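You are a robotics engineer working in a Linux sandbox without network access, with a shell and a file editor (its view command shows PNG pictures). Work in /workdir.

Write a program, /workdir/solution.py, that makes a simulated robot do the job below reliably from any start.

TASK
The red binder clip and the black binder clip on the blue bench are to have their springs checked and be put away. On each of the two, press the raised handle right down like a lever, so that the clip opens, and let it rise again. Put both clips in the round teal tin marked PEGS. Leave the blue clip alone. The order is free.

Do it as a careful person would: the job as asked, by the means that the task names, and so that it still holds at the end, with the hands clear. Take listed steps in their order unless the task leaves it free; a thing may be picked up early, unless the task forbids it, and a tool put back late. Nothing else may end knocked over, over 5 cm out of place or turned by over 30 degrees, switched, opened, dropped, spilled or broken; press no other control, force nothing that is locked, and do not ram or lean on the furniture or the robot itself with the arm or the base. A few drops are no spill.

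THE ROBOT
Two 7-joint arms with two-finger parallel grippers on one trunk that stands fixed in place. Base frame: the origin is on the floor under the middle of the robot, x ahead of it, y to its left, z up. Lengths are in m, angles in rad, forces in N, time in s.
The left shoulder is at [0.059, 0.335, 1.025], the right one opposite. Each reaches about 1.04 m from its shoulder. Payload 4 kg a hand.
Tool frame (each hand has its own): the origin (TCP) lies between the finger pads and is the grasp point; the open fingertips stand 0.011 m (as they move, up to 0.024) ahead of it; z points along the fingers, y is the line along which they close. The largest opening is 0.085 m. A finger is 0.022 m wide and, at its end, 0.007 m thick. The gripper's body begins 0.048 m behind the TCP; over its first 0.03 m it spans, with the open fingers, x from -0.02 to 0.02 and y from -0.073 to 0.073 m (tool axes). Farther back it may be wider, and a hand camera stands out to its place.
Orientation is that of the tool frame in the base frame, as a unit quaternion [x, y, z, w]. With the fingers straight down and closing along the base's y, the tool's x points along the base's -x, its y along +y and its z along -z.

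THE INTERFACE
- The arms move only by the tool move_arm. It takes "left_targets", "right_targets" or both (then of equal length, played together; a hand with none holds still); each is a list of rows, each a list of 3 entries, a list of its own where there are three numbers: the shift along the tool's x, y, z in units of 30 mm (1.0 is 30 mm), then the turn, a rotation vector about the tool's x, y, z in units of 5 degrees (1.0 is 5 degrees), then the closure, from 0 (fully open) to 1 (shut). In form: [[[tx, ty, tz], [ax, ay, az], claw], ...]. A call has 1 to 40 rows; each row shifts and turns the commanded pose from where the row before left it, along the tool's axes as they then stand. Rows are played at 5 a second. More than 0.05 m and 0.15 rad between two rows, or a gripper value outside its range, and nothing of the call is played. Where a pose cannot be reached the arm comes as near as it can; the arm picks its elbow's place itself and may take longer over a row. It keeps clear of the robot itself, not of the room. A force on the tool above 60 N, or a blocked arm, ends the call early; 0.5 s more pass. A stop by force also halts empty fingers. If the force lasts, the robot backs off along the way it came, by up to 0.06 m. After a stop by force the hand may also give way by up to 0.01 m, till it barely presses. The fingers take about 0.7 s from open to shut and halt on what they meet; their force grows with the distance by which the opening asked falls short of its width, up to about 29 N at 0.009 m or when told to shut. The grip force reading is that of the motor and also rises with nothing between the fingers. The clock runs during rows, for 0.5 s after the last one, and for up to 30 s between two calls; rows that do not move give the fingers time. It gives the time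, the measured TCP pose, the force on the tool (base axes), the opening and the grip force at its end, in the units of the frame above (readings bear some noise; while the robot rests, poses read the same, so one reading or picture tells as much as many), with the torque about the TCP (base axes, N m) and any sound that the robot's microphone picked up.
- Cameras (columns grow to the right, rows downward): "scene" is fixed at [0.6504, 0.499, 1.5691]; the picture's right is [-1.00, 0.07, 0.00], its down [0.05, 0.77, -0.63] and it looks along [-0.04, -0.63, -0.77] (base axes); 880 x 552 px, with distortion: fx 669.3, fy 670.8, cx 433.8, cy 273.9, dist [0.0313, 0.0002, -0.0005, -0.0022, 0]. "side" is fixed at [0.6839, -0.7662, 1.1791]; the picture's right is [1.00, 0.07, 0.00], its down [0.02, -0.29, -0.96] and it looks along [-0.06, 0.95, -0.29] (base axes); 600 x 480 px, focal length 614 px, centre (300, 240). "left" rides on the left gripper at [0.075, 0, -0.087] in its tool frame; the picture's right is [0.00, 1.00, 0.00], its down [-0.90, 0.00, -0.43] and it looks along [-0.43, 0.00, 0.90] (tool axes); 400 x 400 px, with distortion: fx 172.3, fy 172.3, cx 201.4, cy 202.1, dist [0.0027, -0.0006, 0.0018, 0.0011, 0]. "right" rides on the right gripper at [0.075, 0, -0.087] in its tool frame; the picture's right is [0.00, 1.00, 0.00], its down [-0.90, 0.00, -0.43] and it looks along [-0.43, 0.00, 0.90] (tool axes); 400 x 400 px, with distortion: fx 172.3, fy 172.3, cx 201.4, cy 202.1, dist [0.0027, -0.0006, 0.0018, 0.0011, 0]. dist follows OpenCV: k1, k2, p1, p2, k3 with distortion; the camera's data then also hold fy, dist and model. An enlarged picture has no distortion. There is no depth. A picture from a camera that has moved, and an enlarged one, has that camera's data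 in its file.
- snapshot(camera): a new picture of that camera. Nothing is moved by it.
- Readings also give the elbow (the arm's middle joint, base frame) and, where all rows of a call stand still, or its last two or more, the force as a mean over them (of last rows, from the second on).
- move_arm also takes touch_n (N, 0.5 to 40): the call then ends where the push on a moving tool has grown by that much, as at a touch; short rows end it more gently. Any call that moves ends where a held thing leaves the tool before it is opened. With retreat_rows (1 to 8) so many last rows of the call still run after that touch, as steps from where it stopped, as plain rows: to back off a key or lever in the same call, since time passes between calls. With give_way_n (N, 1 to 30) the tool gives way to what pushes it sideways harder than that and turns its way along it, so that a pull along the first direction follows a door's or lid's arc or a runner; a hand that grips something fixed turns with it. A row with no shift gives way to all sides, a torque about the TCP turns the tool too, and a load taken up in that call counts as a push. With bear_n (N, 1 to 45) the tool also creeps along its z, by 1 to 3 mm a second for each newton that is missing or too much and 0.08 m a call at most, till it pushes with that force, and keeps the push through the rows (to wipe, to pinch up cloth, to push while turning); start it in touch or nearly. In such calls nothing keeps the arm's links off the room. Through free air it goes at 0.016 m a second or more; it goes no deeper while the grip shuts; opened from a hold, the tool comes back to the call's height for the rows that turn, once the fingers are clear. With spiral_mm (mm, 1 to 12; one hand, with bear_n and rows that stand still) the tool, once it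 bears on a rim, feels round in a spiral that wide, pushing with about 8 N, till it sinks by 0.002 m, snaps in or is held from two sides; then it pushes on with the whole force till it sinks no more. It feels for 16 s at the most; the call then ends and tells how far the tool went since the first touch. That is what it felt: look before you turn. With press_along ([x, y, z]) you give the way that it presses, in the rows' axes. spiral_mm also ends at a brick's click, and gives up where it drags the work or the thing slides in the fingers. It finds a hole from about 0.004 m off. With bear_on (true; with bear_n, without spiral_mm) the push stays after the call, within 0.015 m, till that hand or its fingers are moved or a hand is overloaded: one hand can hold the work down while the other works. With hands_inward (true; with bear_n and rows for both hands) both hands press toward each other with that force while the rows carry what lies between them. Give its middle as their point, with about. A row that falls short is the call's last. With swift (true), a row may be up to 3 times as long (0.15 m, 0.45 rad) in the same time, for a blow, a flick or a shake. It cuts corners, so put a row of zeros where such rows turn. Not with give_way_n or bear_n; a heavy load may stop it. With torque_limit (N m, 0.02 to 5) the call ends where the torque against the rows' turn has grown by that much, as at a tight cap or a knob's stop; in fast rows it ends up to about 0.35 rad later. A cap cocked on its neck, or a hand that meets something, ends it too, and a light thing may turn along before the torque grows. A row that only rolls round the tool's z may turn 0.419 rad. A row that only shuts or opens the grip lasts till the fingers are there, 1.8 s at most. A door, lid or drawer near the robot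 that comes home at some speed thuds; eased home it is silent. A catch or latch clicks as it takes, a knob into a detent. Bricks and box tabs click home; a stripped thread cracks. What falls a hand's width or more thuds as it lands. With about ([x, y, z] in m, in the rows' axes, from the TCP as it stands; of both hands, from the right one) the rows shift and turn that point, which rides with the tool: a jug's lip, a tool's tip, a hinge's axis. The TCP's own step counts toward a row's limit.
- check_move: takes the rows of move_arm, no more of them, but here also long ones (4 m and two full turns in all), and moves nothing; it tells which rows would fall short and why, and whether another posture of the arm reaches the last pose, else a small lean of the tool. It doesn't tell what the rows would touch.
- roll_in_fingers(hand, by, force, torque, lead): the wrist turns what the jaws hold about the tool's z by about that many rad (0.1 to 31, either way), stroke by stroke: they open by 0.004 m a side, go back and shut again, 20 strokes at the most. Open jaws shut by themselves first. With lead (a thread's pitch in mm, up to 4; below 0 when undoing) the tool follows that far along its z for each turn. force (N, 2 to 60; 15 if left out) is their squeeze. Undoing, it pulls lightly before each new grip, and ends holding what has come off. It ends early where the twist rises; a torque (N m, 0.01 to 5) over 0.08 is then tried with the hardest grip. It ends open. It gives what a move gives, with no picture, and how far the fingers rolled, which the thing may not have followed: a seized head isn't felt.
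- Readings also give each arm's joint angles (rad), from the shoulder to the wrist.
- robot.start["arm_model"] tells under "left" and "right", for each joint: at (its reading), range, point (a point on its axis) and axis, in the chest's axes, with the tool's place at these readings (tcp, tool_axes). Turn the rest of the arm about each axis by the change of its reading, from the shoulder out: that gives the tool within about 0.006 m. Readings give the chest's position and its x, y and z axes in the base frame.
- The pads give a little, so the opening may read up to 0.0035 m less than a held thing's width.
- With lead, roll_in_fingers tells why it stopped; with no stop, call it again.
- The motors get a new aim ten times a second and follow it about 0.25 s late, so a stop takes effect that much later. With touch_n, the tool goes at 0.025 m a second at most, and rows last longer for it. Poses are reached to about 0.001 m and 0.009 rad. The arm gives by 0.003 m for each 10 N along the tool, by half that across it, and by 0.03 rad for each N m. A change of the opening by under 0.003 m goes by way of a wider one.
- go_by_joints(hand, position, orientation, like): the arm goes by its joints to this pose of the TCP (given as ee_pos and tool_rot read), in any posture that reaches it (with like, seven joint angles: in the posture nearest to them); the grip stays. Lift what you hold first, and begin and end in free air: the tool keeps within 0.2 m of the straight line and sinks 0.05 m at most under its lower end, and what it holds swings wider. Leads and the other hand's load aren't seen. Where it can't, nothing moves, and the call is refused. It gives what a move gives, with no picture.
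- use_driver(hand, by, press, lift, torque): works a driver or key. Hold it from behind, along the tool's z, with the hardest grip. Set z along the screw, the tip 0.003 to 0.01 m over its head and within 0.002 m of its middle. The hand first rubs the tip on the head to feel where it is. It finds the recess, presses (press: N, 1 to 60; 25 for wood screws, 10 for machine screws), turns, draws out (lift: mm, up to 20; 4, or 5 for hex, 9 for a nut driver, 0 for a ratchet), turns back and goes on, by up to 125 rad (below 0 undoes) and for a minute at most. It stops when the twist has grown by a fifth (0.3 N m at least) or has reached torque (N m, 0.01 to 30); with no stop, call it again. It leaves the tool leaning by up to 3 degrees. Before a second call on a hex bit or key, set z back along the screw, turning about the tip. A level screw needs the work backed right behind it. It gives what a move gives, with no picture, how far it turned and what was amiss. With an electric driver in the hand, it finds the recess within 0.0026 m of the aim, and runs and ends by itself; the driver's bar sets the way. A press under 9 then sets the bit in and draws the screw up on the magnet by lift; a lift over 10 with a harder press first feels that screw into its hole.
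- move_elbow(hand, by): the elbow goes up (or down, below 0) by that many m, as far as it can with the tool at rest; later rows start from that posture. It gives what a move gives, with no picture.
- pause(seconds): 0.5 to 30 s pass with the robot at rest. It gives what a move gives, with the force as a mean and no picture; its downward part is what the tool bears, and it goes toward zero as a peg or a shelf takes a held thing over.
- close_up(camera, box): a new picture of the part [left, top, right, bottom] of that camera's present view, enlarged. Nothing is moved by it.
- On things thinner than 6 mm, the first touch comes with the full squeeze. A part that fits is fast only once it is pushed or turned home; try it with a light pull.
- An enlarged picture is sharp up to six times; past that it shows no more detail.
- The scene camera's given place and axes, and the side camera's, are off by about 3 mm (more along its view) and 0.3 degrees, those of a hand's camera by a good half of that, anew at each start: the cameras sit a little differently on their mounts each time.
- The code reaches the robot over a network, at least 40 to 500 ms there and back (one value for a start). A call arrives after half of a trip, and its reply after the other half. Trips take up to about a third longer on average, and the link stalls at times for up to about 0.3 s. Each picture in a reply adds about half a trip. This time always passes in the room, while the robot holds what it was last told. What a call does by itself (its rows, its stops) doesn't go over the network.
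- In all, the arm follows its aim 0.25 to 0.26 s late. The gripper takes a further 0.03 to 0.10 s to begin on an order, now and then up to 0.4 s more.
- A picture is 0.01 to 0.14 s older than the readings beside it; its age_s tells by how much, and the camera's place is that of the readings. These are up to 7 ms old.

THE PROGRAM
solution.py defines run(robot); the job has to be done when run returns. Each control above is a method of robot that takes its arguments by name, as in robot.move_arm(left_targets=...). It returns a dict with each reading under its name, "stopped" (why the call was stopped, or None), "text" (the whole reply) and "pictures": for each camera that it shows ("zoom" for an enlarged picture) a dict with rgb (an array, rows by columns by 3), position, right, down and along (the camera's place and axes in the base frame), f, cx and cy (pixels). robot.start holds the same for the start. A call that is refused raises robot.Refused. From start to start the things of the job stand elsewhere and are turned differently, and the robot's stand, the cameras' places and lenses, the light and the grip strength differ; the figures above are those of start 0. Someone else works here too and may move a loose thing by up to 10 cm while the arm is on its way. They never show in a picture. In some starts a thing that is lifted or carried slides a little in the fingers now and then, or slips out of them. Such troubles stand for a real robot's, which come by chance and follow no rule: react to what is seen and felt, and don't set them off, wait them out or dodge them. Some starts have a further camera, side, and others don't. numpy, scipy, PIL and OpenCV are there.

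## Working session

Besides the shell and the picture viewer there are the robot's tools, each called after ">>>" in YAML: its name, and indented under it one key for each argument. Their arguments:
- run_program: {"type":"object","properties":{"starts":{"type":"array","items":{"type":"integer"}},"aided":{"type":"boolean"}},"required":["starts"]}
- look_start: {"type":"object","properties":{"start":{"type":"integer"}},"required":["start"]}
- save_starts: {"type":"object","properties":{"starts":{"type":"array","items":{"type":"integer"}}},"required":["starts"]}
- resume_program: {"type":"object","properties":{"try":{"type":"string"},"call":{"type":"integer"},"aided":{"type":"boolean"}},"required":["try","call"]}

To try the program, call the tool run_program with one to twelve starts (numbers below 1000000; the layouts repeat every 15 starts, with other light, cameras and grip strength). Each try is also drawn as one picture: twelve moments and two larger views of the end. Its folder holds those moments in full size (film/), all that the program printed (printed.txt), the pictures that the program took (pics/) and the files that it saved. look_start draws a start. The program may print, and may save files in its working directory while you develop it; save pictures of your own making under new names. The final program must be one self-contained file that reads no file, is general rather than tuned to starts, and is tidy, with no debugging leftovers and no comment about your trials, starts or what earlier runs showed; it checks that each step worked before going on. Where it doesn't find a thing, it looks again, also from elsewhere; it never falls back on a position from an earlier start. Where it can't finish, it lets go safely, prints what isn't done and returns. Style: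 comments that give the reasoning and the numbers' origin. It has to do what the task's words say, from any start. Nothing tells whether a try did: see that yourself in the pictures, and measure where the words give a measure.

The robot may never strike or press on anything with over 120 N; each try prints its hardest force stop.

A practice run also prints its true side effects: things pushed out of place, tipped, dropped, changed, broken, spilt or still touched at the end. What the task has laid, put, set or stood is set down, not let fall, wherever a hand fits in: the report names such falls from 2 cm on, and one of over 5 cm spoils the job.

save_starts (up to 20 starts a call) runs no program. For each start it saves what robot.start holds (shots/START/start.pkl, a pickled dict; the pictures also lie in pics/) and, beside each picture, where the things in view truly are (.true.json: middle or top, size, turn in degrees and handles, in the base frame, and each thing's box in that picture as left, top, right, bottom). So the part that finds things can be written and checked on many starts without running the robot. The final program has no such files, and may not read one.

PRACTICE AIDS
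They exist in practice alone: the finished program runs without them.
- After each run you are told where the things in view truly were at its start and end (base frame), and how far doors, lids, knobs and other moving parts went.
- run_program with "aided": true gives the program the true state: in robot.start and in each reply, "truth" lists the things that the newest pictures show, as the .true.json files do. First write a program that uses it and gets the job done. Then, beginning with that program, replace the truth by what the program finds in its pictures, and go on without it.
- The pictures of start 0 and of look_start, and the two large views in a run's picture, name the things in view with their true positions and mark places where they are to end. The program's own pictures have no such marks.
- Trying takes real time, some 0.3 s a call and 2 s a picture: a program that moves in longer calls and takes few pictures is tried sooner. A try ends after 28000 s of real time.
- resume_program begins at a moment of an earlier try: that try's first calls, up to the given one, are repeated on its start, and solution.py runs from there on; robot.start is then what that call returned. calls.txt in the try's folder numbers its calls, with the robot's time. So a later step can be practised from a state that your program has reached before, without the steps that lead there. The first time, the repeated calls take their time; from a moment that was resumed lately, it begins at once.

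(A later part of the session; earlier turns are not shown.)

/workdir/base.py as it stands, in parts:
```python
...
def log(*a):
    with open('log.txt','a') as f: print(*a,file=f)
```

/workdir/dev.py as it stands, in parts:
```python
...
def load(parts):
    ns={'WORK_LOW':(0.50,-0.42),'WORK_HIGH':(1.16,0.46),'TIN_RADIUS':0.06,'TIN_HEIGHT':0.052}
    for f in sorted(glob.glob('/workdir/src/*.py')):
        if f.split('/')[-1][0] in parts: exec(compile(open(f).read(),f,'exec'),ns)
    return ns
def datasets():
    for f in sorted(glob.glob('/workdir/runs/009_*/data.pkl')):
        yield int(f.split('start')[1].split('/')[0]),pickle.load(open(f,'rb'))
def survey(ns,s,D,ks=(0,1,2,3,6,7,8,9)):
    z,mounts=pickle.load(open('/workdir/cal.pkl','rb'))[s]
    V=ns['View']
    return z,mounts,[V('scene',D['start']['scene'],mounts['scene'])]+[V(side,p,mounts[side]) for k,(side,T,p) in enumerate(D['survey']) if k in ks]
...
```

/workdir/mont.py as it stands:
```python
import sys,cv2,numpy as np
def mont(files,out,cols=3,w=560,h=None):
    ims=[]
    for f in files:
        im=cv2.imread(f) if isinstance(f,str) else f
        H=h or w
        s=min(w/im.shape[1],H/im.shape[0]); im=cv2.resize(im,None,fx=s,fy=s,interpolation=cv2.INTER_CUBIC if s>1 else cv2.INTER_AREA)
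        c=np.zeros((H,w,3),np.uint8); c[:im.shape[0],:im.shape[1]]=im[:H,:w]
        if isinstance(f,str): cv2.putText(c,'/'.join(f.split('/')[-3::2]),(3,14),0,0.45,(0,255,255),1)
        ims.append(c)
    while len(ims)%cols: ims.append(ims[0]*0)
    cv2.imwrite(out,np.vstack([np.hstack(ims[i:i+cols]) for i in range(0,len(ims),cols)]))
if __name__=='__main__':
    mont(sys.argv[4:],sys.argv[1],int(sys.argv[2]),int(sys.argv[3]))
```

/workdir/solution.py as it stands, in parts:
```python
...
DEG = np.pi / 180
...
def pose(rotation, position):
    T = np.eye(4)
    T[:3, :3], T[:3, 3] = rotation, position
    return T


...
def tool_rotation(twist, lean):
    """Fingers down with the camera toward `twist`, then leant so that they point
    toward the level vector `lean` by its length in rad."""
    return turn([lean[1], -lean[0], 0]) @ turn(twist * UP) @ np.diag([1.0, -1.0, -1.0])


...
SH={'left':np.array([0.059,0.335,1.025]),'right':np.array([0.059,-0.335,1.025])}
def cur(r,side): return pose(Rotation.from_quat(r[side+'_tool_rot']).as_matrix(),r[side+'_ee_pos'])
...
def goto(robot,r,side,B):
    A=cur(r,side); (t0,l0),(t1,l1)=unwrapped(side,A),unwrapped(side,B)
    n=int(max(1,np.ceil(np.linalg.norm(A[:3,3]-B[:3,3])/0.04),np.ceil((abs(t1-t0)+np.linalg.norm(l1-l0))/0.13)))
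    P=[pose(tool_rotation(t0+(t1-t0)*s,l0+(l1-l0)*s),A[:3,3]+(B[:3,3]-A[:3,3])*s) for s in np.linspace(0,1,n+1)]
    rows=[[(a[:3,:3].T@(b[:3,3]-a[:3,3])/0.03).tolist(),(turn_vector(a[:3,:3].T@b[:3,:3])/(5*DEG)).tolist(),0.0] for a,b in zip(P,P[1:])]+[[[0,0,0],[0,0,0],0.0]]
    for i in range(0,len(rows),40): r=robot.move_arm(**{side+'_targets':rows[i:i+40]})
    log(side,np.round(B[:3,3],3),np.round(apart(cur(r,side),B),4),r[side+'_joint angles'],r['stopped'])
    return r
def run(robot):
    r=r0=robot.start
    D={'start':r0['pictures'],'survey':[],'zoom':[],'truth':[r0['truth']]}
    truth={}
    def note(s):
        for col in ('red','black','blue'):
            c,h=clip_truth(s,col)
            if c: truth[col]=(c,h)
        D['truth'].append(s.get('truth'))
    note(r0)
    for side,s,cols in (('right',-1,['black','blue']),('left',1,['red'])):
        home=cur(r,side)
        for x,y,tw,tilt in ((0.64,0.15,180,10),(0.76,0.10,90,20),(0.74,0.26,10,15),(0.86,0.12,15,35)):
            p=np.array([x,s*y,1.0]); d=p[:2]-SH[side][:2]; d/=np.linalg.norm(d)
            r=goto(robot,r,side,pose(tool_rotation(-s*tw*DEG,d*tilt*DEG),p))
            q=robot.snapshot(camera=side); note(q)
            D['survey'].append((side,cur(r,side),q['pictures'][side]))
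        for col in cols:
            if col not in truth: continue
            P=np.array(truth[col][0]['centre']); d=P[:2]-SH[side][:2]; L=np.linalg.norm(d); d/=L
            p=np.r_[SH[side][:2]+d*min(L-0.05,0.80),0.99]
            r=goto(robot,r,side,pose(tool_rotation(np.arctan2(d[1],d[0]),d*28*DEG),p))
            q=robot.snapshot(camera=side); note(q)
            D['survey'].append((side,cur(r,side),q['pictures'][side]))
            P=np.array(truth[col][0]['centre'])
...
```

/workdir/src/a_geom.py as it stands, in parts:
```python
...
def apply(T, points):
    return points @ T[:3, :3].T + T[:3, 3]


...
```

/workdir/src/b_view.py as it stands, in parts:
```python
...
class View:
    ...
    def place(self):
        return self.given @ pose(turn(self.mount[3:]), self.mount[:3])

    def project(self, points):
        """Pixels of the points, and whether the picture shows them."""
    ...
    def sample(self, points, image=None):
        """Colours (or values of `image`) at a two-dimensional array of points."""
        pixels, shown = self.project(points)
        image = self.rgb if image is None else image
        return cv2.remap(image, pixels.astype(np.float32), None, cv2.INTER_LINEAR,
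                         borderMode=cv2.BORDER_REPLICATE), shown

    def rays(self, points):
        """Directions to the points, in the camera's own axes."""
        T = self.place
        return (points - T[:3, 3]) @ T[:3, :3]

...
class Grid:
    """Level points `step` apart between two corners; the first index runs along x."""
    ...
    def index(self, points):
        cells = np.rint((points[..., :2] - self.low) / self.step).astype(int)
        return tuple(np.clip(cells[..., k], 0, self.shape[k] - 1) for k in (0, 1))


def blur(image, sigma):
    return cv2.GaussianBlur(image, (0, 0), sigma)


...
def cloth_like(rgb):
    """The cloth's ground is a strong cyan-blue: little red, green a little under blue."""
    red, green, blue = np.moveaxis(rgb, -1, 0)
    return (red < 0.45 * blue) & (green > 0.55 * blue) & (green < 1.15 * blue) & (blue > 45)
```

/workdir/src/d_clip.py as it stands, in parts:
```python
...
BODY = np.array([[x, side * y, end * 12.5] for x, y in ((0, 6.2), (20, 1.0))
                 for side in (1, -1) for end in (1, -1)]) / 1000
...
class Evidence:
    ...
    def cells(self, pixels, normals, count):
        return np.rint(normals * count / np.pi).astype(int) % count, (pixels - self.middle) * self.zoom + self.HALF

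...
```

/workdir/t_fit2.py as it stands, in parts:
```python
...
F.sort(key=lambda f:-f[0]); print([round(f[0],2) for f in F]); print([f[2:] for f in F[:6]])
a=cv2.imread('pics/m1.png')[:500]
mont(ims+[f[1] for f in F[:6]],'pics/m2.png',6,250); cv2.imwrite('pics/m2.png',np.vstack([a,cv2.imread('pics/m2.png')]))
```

```bash
cd /workdir; cat >> src/d_clip.py <<'EOF'


def clip_colour(views, T):
    """"red", "black" or "blue". The body's best-lit tenth tells most; blue is judged against
    the cloth around it, which takes out the light and the camera's cast."""
    redness, blueness = [], []
    for view in views:
        hull = cv2.convexHull(np.rint(view.project(apply(T, BODY))[0]).astype(np.int32))
        body = cv2.fillConvexPoly(np.zeros(view.rgb.shape[:2], np.uint8), hull, 1)
        rgb = blur(view.rgb, 1)
        cloth = rgb[cloth_like(rgb) & (cv2.dilate(body, np.ones((81, 81), np.uint8)) > body)]
        if body.any():
            red, green, blue = rgb[body > 0].T
            _, cloth_green, cloth_blue = np.median(cloth, 0) if len(cloth) > 200 else (0, 115, 135)
            redness.append(np.percentile((red - green) / (red + green + 20), 90))
            blueness.append(np.percentile(blue / cloth_blue - green / cloth_green, 90))
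    # Limits halfway between the kinds: red is over 0.25, the others under 0; blue over 0.15, black under 0.1.
    return "red" if np.mean(redness) > 0.12 else "blue" if np.mean(blueness) > 0.125 else "black"
EOF
cat > src/e_room.py <<'EOF'


# ------------------------------------------------------- what is in the way

def bench_like(rgb):
    """The cloth's ground or its leaves."""
    red, green, blue = np.moveaxis(rgb, -1, 0)
    return cloth_like(rgb) | ((green > 50) & (green > 1.1 * red) & (np.minimum(red, 0.3 * blue) < 0.19 * green))


def height_map(views, level):
    """How high things stand over each cell of the work area. Where a view sees the cloth,
    nothing is on that ray; a column is taken as solid up to its lowest free point."""
    grid = Grid(WORK_LOW, WORK_HIGH, 0.004)
    masks = [bench_like(view.rgb).astype(np.float32) for view in views]
    heights = np.full(grid.shape, TALLEST)
    for height in np.arange(0, TALLEST, 0.005)[::-1]:
        free = 0
        for view, mask in zip(views, masks):
            value, shown = view.sample(grid.at(level + height), mask)
            free += (value > 0.7) & shown
        heights[free >= 2] = height

    def opened(mask, width):
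        size = int(width / grid.step) | 1
        disc = cv2.getStructuringElement(cv2.MORPH_ELLIPSE, (size, size))
        return cv2.morphologyEx(mask.astype(np.uint8), cv2.MORPH_OPEN, disc, borderType=cv2.BORDER_REPLICATE) > 0

    # No cloth shows past wide things, so they seem tall: here those are a mat, a sheet and the floor.
    wide = ndimage.binary_dilation(opened(heights > 0, 0.1), iterations=2)
    heights[wide] = np.minimum(heights[wide], 0.02)
    # The printed flowers leave small low bumps.
    labels, count = ndimage.label(heights > 0)
    tall = np.append(0, ndimage.maximum(heights, labels, np.arange(count) + 1)) > 0.016
    return grid, heights * tall[labels]
EOF
sed -i "s/'TIN_RADIUS':0.06/'TALLEST':0.19,'TIN_RADIUS':0.06/" dev.py
cat > t_h.py <<'EOF'
from dev import *
from mont import mont
ns=load('abcde'); globals().update(ns)
ims=[]
for s,D in datasets():
    z,mounts,views=survey(ns,s,D)
    t=time.time(); g,H=height_map(views,z); t=time.time()-t
    im=cv2.applyColorMap((np.sqrt(H/0.19)*255).astype(np.uint8),cv2.COLORMAP_JET); im[H==0]=40
    im=cv2.resize(im,None,fx=2,fy=2,interpolation=cv2.INTER_NEAREST)
    seen=set()
    for T in [t for tt in D['truth'] if tt for t in tt if 'size' in t]:
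        c=(np.array(T['centre'][:2])-g.low)/0.002+1
        if (T['name'],*np.round(c/3)) in seen: continue
        seen.add((T['name'],*np.round(c/3)))
        if abs(T['size'][0]-T['size'][1])<0.005: cv2.circle(im,(int(c[1]),int(c[0])),int(T['size'][0]/0.004),(255,255,255),1)
        else: cv2.polylines(im,[cv2.boxPoints(((c[1],c[0]),(T['size'][1]/0.002,T['size'][0]/0.002),-T['yaw'])).astype(np.int32)],True,(255,255,255),1)
    cv2.putText(im,str(s),(5,320),0,0.6,(255,255,255)); ims.append(im)
print(t); mont(ims,'pics/m1.png',4,440,330)
EOF
python3 t_h.py
```

```text
1.8941717147827148
```

View /workdir/pics/m1.png

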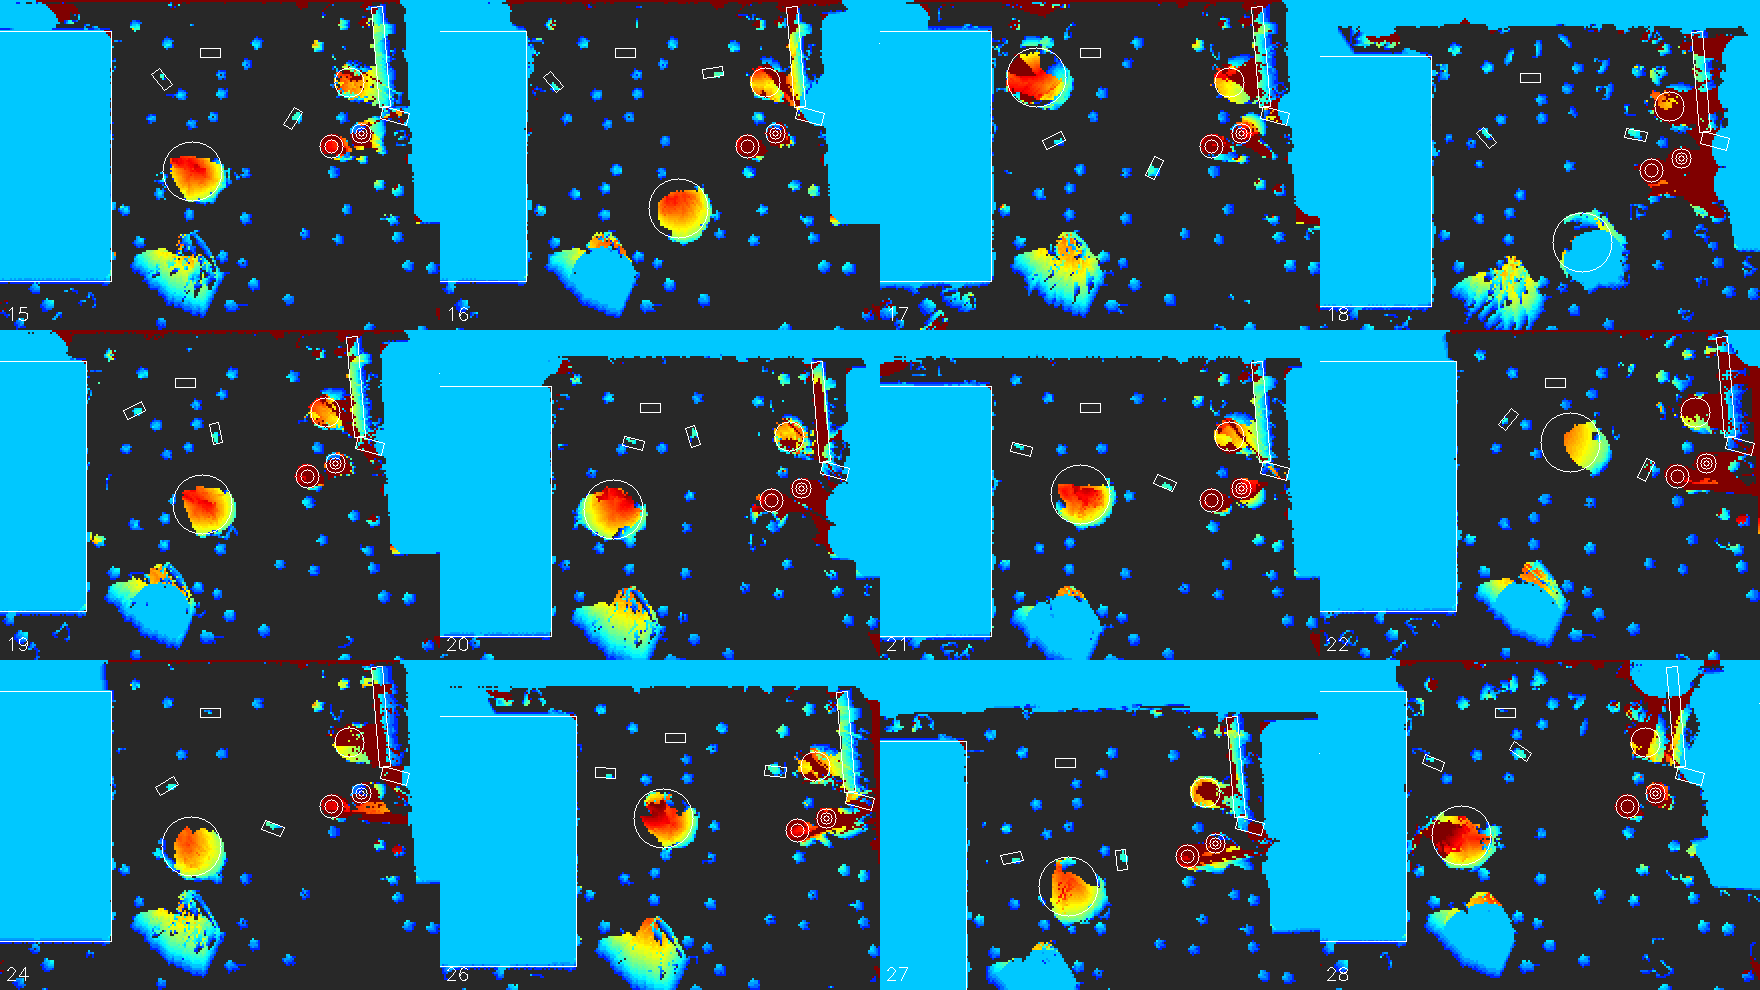

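```bash
cd /workdir; cat > src/e_room.py <<'EOF'


# ------------------------------------------------------- what is in the way

def disc(cells):
    return cv2.getStructuringElement(cv2.MORPH_ELLIPSE, (cells | 1,) * 2)


def bare_bench(views, level, tins, grid):
    """For each view, the cells of the bench that it sees with nothing before them."""
    samples = [view.sample(grid.at(level)) for view in views]
    leaves = [(rgb[..., 1] > 45) & (rgb[..., 1] > 1.05 * np.maximum(rgb[..., 0], rgb[..., 2])) & shown
              & (np.minimum(rgb[..., 0], 0.3 * rgb[..., 2]) < 0.19 * rgb[..., 1]) for rgb, shown in samples]
    printed = np.sum(leaves, 0) >= 2          # a green label falls elsewhere from each view
    masks = []
    for view, (rgb, shown), leaf in zip(views, samples, leaves):
        bare = (cloth_like(rgb) & shown) | (leaf & printed)
        # Gaps no larger than a flower (30 mm) count as bench; the clips are added by their fits.
        labels, count = ndimage.label(~bare)
        small = [max(rows.stop - rows.start, cols.stop - cols.start) * grid.step < 0.036
                 for rows, cols in ndimage.find_objects(labels)]
        bare |= np.array([False] + small)[labels]
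        # The tin's wall has the cloth's colour.
        eye = view.place[:3, 3]
        for tin, height in itertools.product(tins, np.linspace(0, TIN_HEIGHT, 4)):
            scale = (eye[2] - level) / (eye[2] - level - height)
            bare &= np.linalg.norm(grid.xy - eye[:2] - (tin - eye[:2]) * scale, axis=-1) > TIN_RADIUS * scale
        masks.append(cv2.morphologyEx(bare.astype(np.uint8), cv2.MORPH_OPEN, disc(5)))
    return masks


def height_map(views, level, tins):
    """How high things stand over each cell of the work area. Where a view sees the bench,
    nothing is on that ray; a column is taken as solid up to its lowest free point."""
    grid = Grid(WORK_LOW, WORK_HIGH, 0.004)
    wider = Grid(np.subtract(WORK_LOW, 0.15), np.add(WORK_HIGH, 0.15), 0.002)
    masks = [np.pad(mask[1:-1, 1:-1], 1) for mask in bare_bench(views, level, tins, wider)]
    heights = np.full(grid.shape, TALLEST)
    for height in np.arange(0, TALLEST, 0.005)[::-1]:
        for view, mask in zip(views, masks):
            eye = view.place[:3, 3]
            if eye[2] > level + height + 0.05:
                behind = eye[:2] + (grid.xy - eye[:2]) * (eye[2] - level) / (eye[2] - level - height)
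                heights[mask[wider.index(behind)] > 0] = height
    # No cloth shows past wide things, so they seem tall: here those are a mat, a sheet and the floor.
    wide = cv2.morphologyEx((heights > 0).astype(np.uint8), cv2.MORPH_OPEN, disc(25), borderType=cv2.BORDER_REPLICATE)
    wide = cv2.dilate(wide, disc(5)) > 0
    heights[wide] = np.minimum(heights[wide], 0.02)
    for tin in tins:
        heights[np.linalg.norm(grid.xy - tin, axis=-1) < TIN_RADIUS + 0.012] = 0
    return grid, cv2.morphologyEx(heights, cv2.MORPH_OPEN, disc(3))
EOF
sed -i 's/height_map(views,z)/height_map(views,z,[tin_truth(D)])/' t_h.py; python3 t_h.py
```

```text
2.326608419418335
```

View /workdir/pics/m1.png

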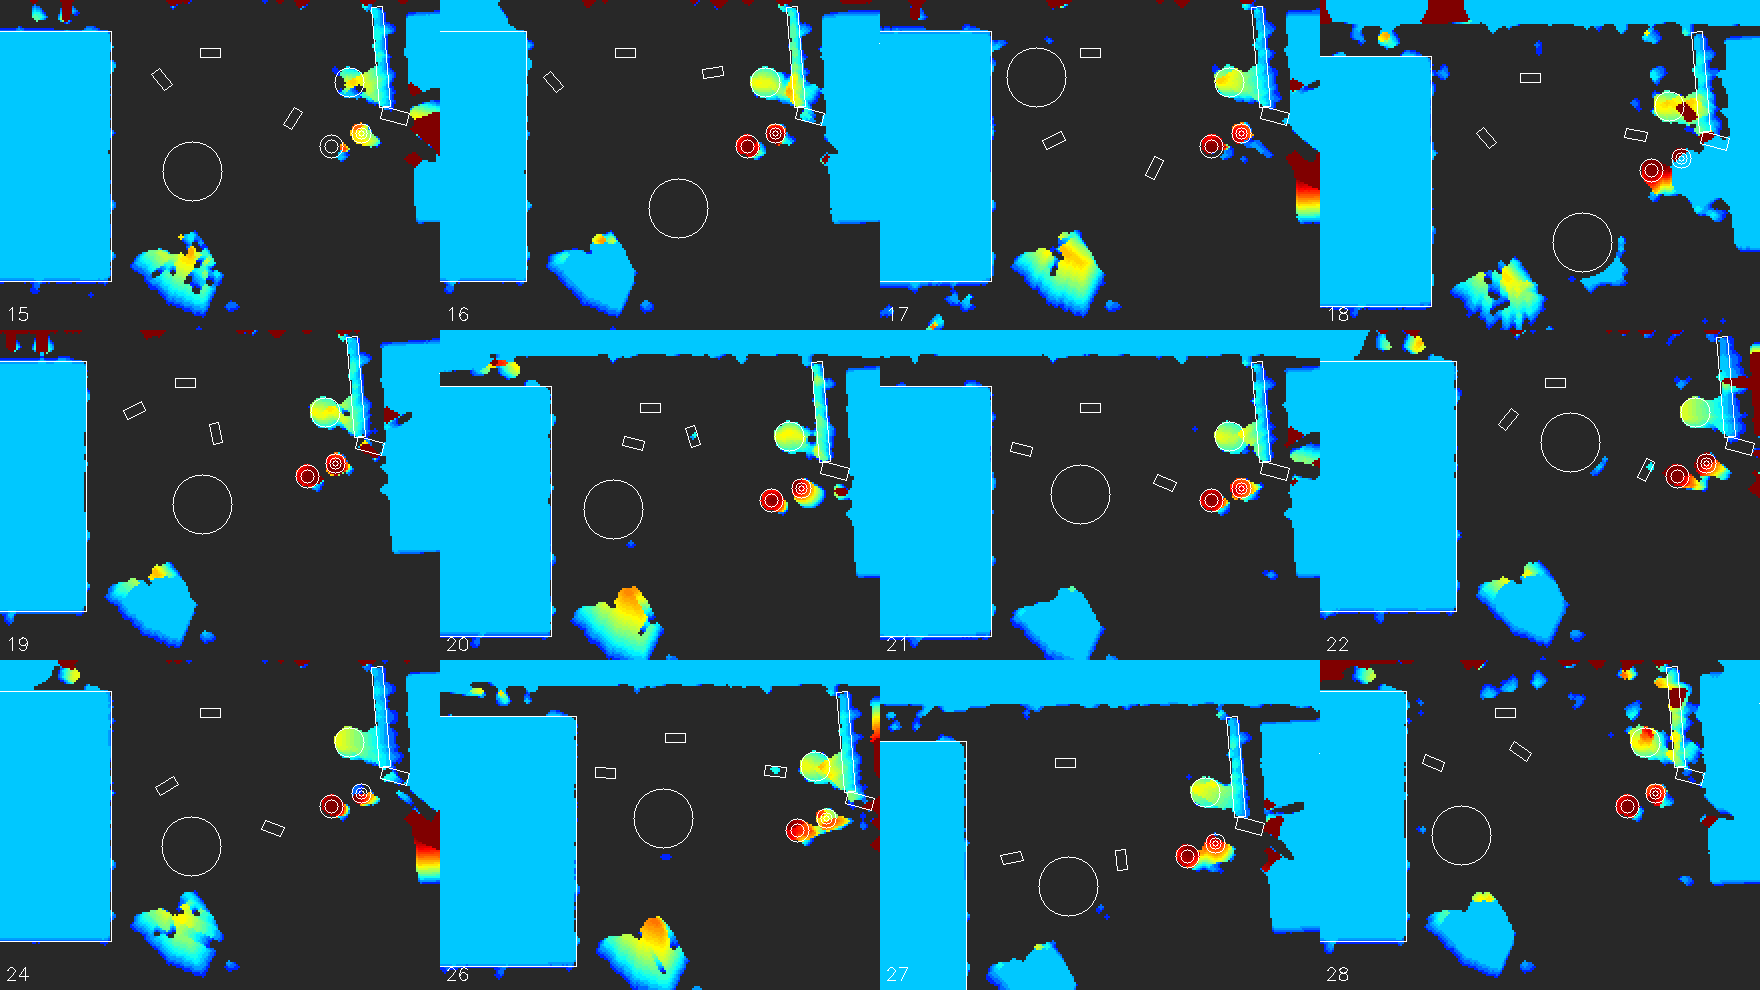

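```bash
cd /workdir; cat > t_x.py <<'EOF'
from dev import *
from mont import mont
ns=load('abcde'); globals().update(ns)
ims=[]
for s,D in datasets():
    if s not in (15,24): continue
    z,mounts,views=survey(ns,s,D)
    for k in (0,1,2,6,7,8):
        v=views[k]; c=v.project(np.array([0.76,0.30,0.80]))[0]; zz=1.6/(v.focal[0]/v.rays(np.array([0.76,0.30,0.80]))[2]/1000)*0.8
        M=np.column_stack([zz*np.eye(2),140-zz*c]); rgb=cv2.warpAffine(v.rgb,M,(280,280))
        a=np.ascontiguousarray(rgb[:,:,::-1].astype(np.uint8)); r=rgb[...,0]/(rgb[...,2]+1)
        b=a.copy(); m=cloth_like(rgb); b[m]=(0,0,255); b[m&(r<0.3)]=(0,160,255); b[m&(r<0.15)]=(0,255,255)
        ims.append(np.vstack([a,b]))
mont(ims,'pics/m1.png',6,280,560)
EOF
python3 t_x.py
```

```text
(no output)
```

View /workdir/pics/m1.png

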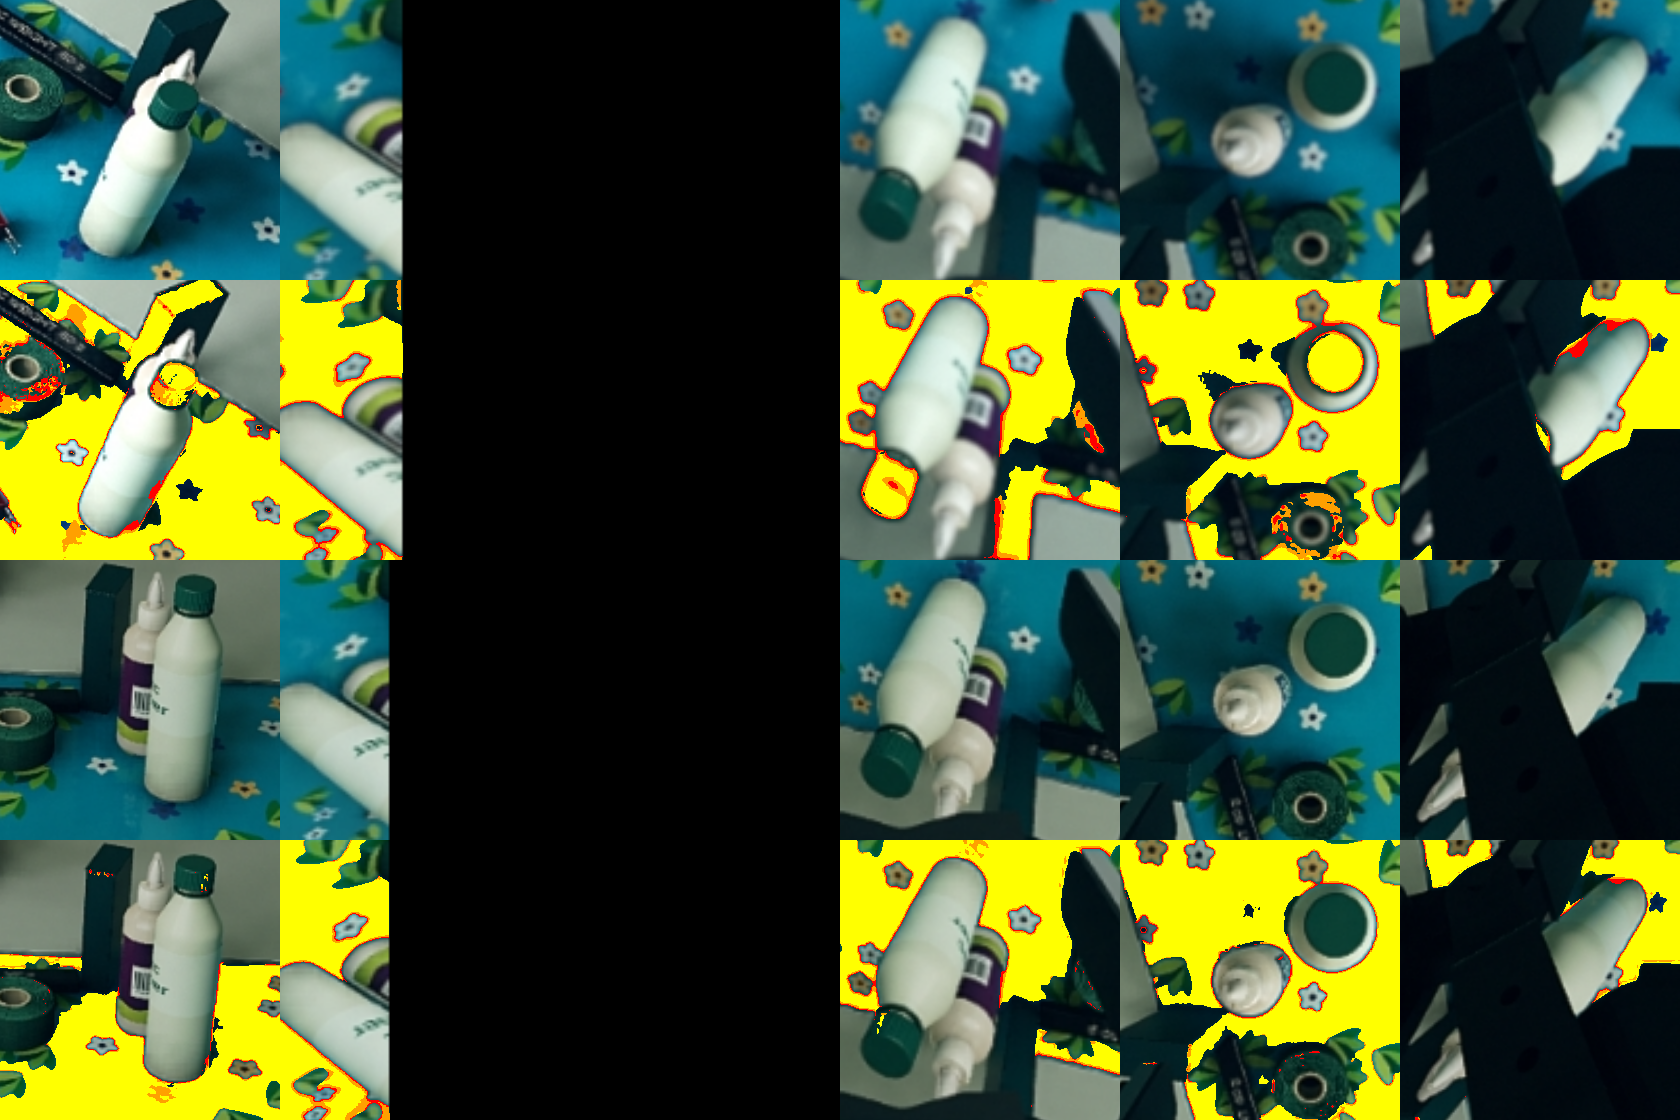

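```bash
cd /workdir; python3 - <<'EOF'
s=open('src/e_room.py').read()
i=s.index('def bare_bench'); j=s.index('def height_map')
s=s[:i]+'''def bare_bench(views, level, tins, grid):
    """For each view, the cells of the bench that it sees with nothing before them."""
    colours, cloths, coloured = [], [], []
    for view in views:
        rgb, shown = view.sample(grid.at(level))
        red, green, blue = np.moveaxis(blur(rgb, 0.7), -1, 0)
        leaf = (green > 45) & (green > 1.05 * np.maximum(red, blue)) & (np.minimum(red, 0.3 * blue) < 0.19 * green)
        # The tin's wall has the cloth's colour.
        eye = view.place[:3, 3]
        for tin, height in itertools.product(tins, np.linspace(0, TIN_HEIGHT, 4)):
            scale = (eye[2] - level) / (eye[2] - level - height)
            shown &= np.linalg.norm(grid.xy - eye[:2] - (tin - eye[:2]) * scale, axis=-1) > TIN_RADIUS * scale
        cloths.append(cloth_like(rgb) & shown)
        coloured.append(cloths[-1] | (leaf & shown))
        colours.append(np.dstack([np.log(green + 15), 2 * np.log((green + 15) / (blue + 15))]))
    masks = []
    for k, colour in enumerate(colours):
        # A green cap passes for cloth or leaf too, but from each view it falls on another
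        # spot. So two other views have to agree in light and hue, their exposure aside.
        votes = np.zeros(grid.shape, int)
        for j, other in enumerate(colours):
            both = cloths[k] & cloths[j]
            if j != k and both.sum() > 500:
                gap = colour - other
                gap = np.abs(gap - np.median(gap[both], 0)).max(-1)
                votes += coloured[j] & (gap < np.where(both, 0.25, 0.6))
        bare = coloured[k] & (votes >= 2)
        # Gaps no larger than a flower (30 mm) count as bench; the clips are added by their fits.
        labels, _ = ndimage.label(cv2.morphologyEx((~bare).astype(np.uint8), cv2.MORPH_OPEN, disc(3)))
        small = [max(rows.stop - rows.start, cols.stop - cols.start) * grid.step < 0.036
                 for rows, cols in ndimage.find_objects(labels)]
        masks.append(cv2.morphologyEx(np.array([True] + small, np.uint8)[labels], cv2.MORPH_OPEN, disc(5)))
    return masks


'''+s[j:]
open('src/e_room.py','w').write(s)
EOF
python3 t_h.py
```

```text
5.387984991073608
```

View /workdir/pics/m1.png

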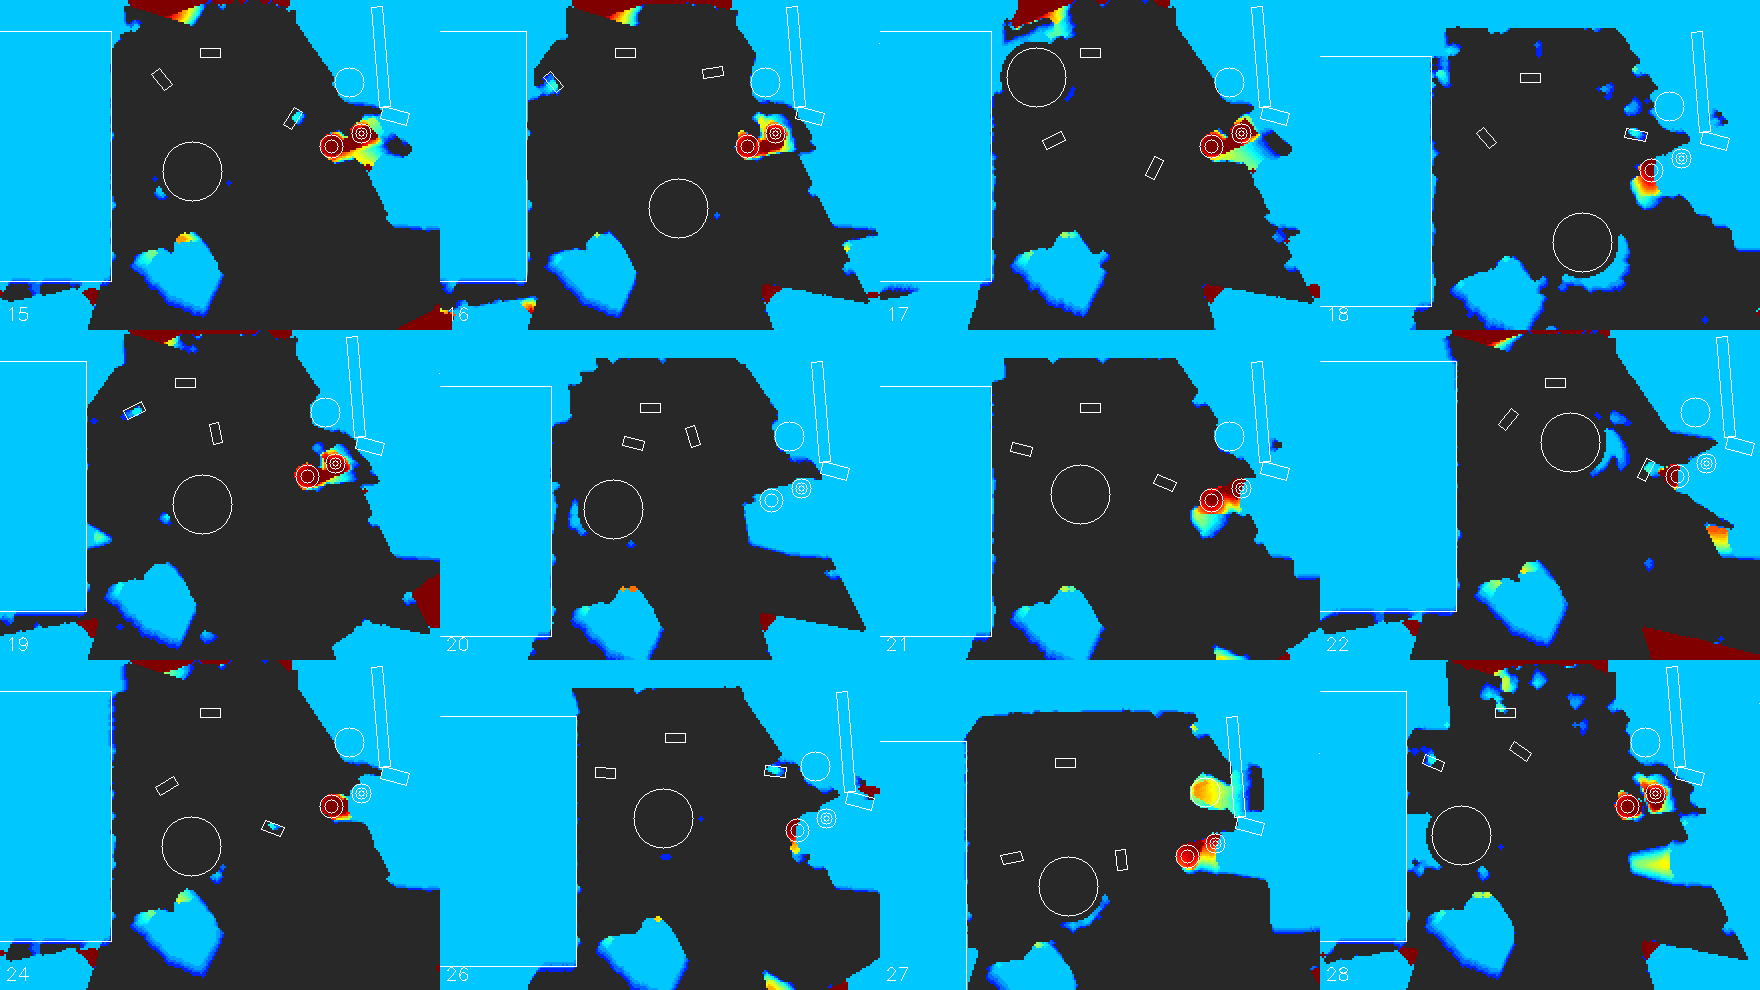

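```bash
cd /workdir; cat > src/e_room.py <<'EOF'


# ------------------------------------------------------- what is in the way

def disc(cells):
    return cv2.getStructuringElement(cv2.MORPH_ELLIPSE, (cells | 1,) * 2)


def opened(mask, cells):
    """The mask without its parts narrower than so many cells."""
    return cv2.morphologyEx(mask.astype(np.uint8), cv2.MORPH_OPEN, disc(cells), borderType=cv2.BORDER_REPLICATE) > 0


def bare_bench(view, level, tins, grid):
    """The cells of the bench that the view sees with nothing before them."""
    rgb, shown = view.sample(grid.at(level))
    red, green, blue = np.moveaxis(blur(rgb, 0.7), -1, 0)
    cloth = cloth_like(rgb) & shown
    if cloth.sum() < 500:
        return np.zeros(grid.shape, bool)
    # Dark green things come near the cloth's colour, but they are greener than its shaded part.
    hue = green / (blue + 1)
    cloth &= (blue > 120) | (hue < np.percentile(hue[cloth], 30) + 0.07)
    bare = cloth | ((green > 50) & (green > 1.05 * red) & (green > 1.5 * blue) & shown)
    # Gaps no larger than a flower (30 mm) count as bench; the clips are added by their fits.
    labels, _ = ndimage.label(opened(~bare, 5))
    small = [max(rows.stop - rows.start, cols.stop - cols.start) * grid.step < 0.036
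             for rows, cols in ndimage.find_objects(labels)]
    bare = np.array([True] + small)[labels]
    # The tin's wall has the cloth's colour.
    eye = view.place[:3, 3]
    for tin, height in itertools.product(tins, np.linspace(0, TIN_HEIGHT, 4)):
        scale = (eye[2] - level) / (eye[2] - level - height)
        bare &= np.linalg.norm(grid.xy - eye[:2] - (tin - eye[:2]) * scale, axis=-1) > TIN_RADIUS * scale
    return np.pad(opened(bare, 5)[1:-1, 1:-1], 1)


def height_map(views, level, tins):
    """How high things stand over each cell of the work area. Where a view sees the bench,
    nothing is on that ray; a column is solid up to its lowest point that two views find free."""
    grid = Grid(WORK_LOW, WORK_HIGH, 0.004)
    wider = Grid(np.subtract(WORK_LOW, 0.15), np.add(WORK_HIGH, 0.15), 0.002)
    steps = np.arange(0, TALLEST, 0.005)
    free = np.zeros((len(steps),) + grid.shape, int)
    for view in views:
        bare, eye = bare_bench(view, level, tins, wider), view.place[:3, 3]
        for k, height in enumerate(steps[steps < eye[2] - level - 0.05]):
            free[k] += bare[wider.index(eye[:2] + (grid.xy - eye[:2]) / (1 - height / (eye[2] - level)))]
    heights = np.where((free >= 2).any(0), steps[(free >= 2).argmax(0)], TALLEST)
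    # No cloth shows past wide things, so they seem tall. Where hardly any view has cloth
    # over a stretch of 0.1 m, it is a mat, a sheet or the floor beyond the bench.
    wide = cv2.dilate(opened(free[0] == 0, 25).astype(np.uint8), disc(7)) > 0
    heights[wide] = np.minimum(heights[wide], 0.02)
    for tin in tins:
        heights[np.linalg.norm(grid.xy - tin, axis=-1) < TIN_RADIUS + 0.012] = 0
    return grid, cv2.morphologyEx(heights, cv2.MORPH_OPEN, disc(3))
EOF
python3 - <<'EOF'
s=open('/workdir/solution.py').read()
i=s.index('def run(robot)')
s=s[:i]+'''def run(robot):
    r=r0=robot.start
    D={'start':r0['pictures'],'survey':[],'truth':[r0['truth']]}
    for side,s in (('right',-1),('left',1)):
        first=True
        for x,y,tw,tilt in ((0.60,0.10,120,5),(0.58,0.30,60,0),(0.57,0.08,0,3),(0.68,0.07,0,8),(0.68,0.30,0,5),(0.79,0.28,0,18),(0.79,0.10,0,22),(0.72,0.18,-50,10)):
            p=np.array([x,s*y,1.0]); d=p[:2]-SH[side][:2]; d/=np.linalg.norm(d)
            T=pose(tool_rotation(-s*tw*DEG,d*tilt*DEG),p)
            if first:
                r=robot.go_by_joints(hand=side,position=[0.56,s*0.17,1.05],orientation=Rotation.from_matrix(T[:3,:3]).as_quat().tolist(),like=[0.3,0.55,0,1.2,0,1.35,1.8])
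                log(r['text']); first=False
            r=goto(robot,r,side,T)
            q=robot.snapshot(camera=side); D['truth'].append(q.get('truth'))
            D['survey'].append((side,cur(r,side),q['pictures'][side]))
        r=goto(robot,r,side,pose(tool_rotation(0,[0,0]),[0.45,s*0.33,1.05]))
    pickle.dump(D,open('data.pkl','wb'))
'''
open('/workdir/solution.py','w').write(s)
EOF
python3 t_h.py
```

```text
1.4902994632720947
```

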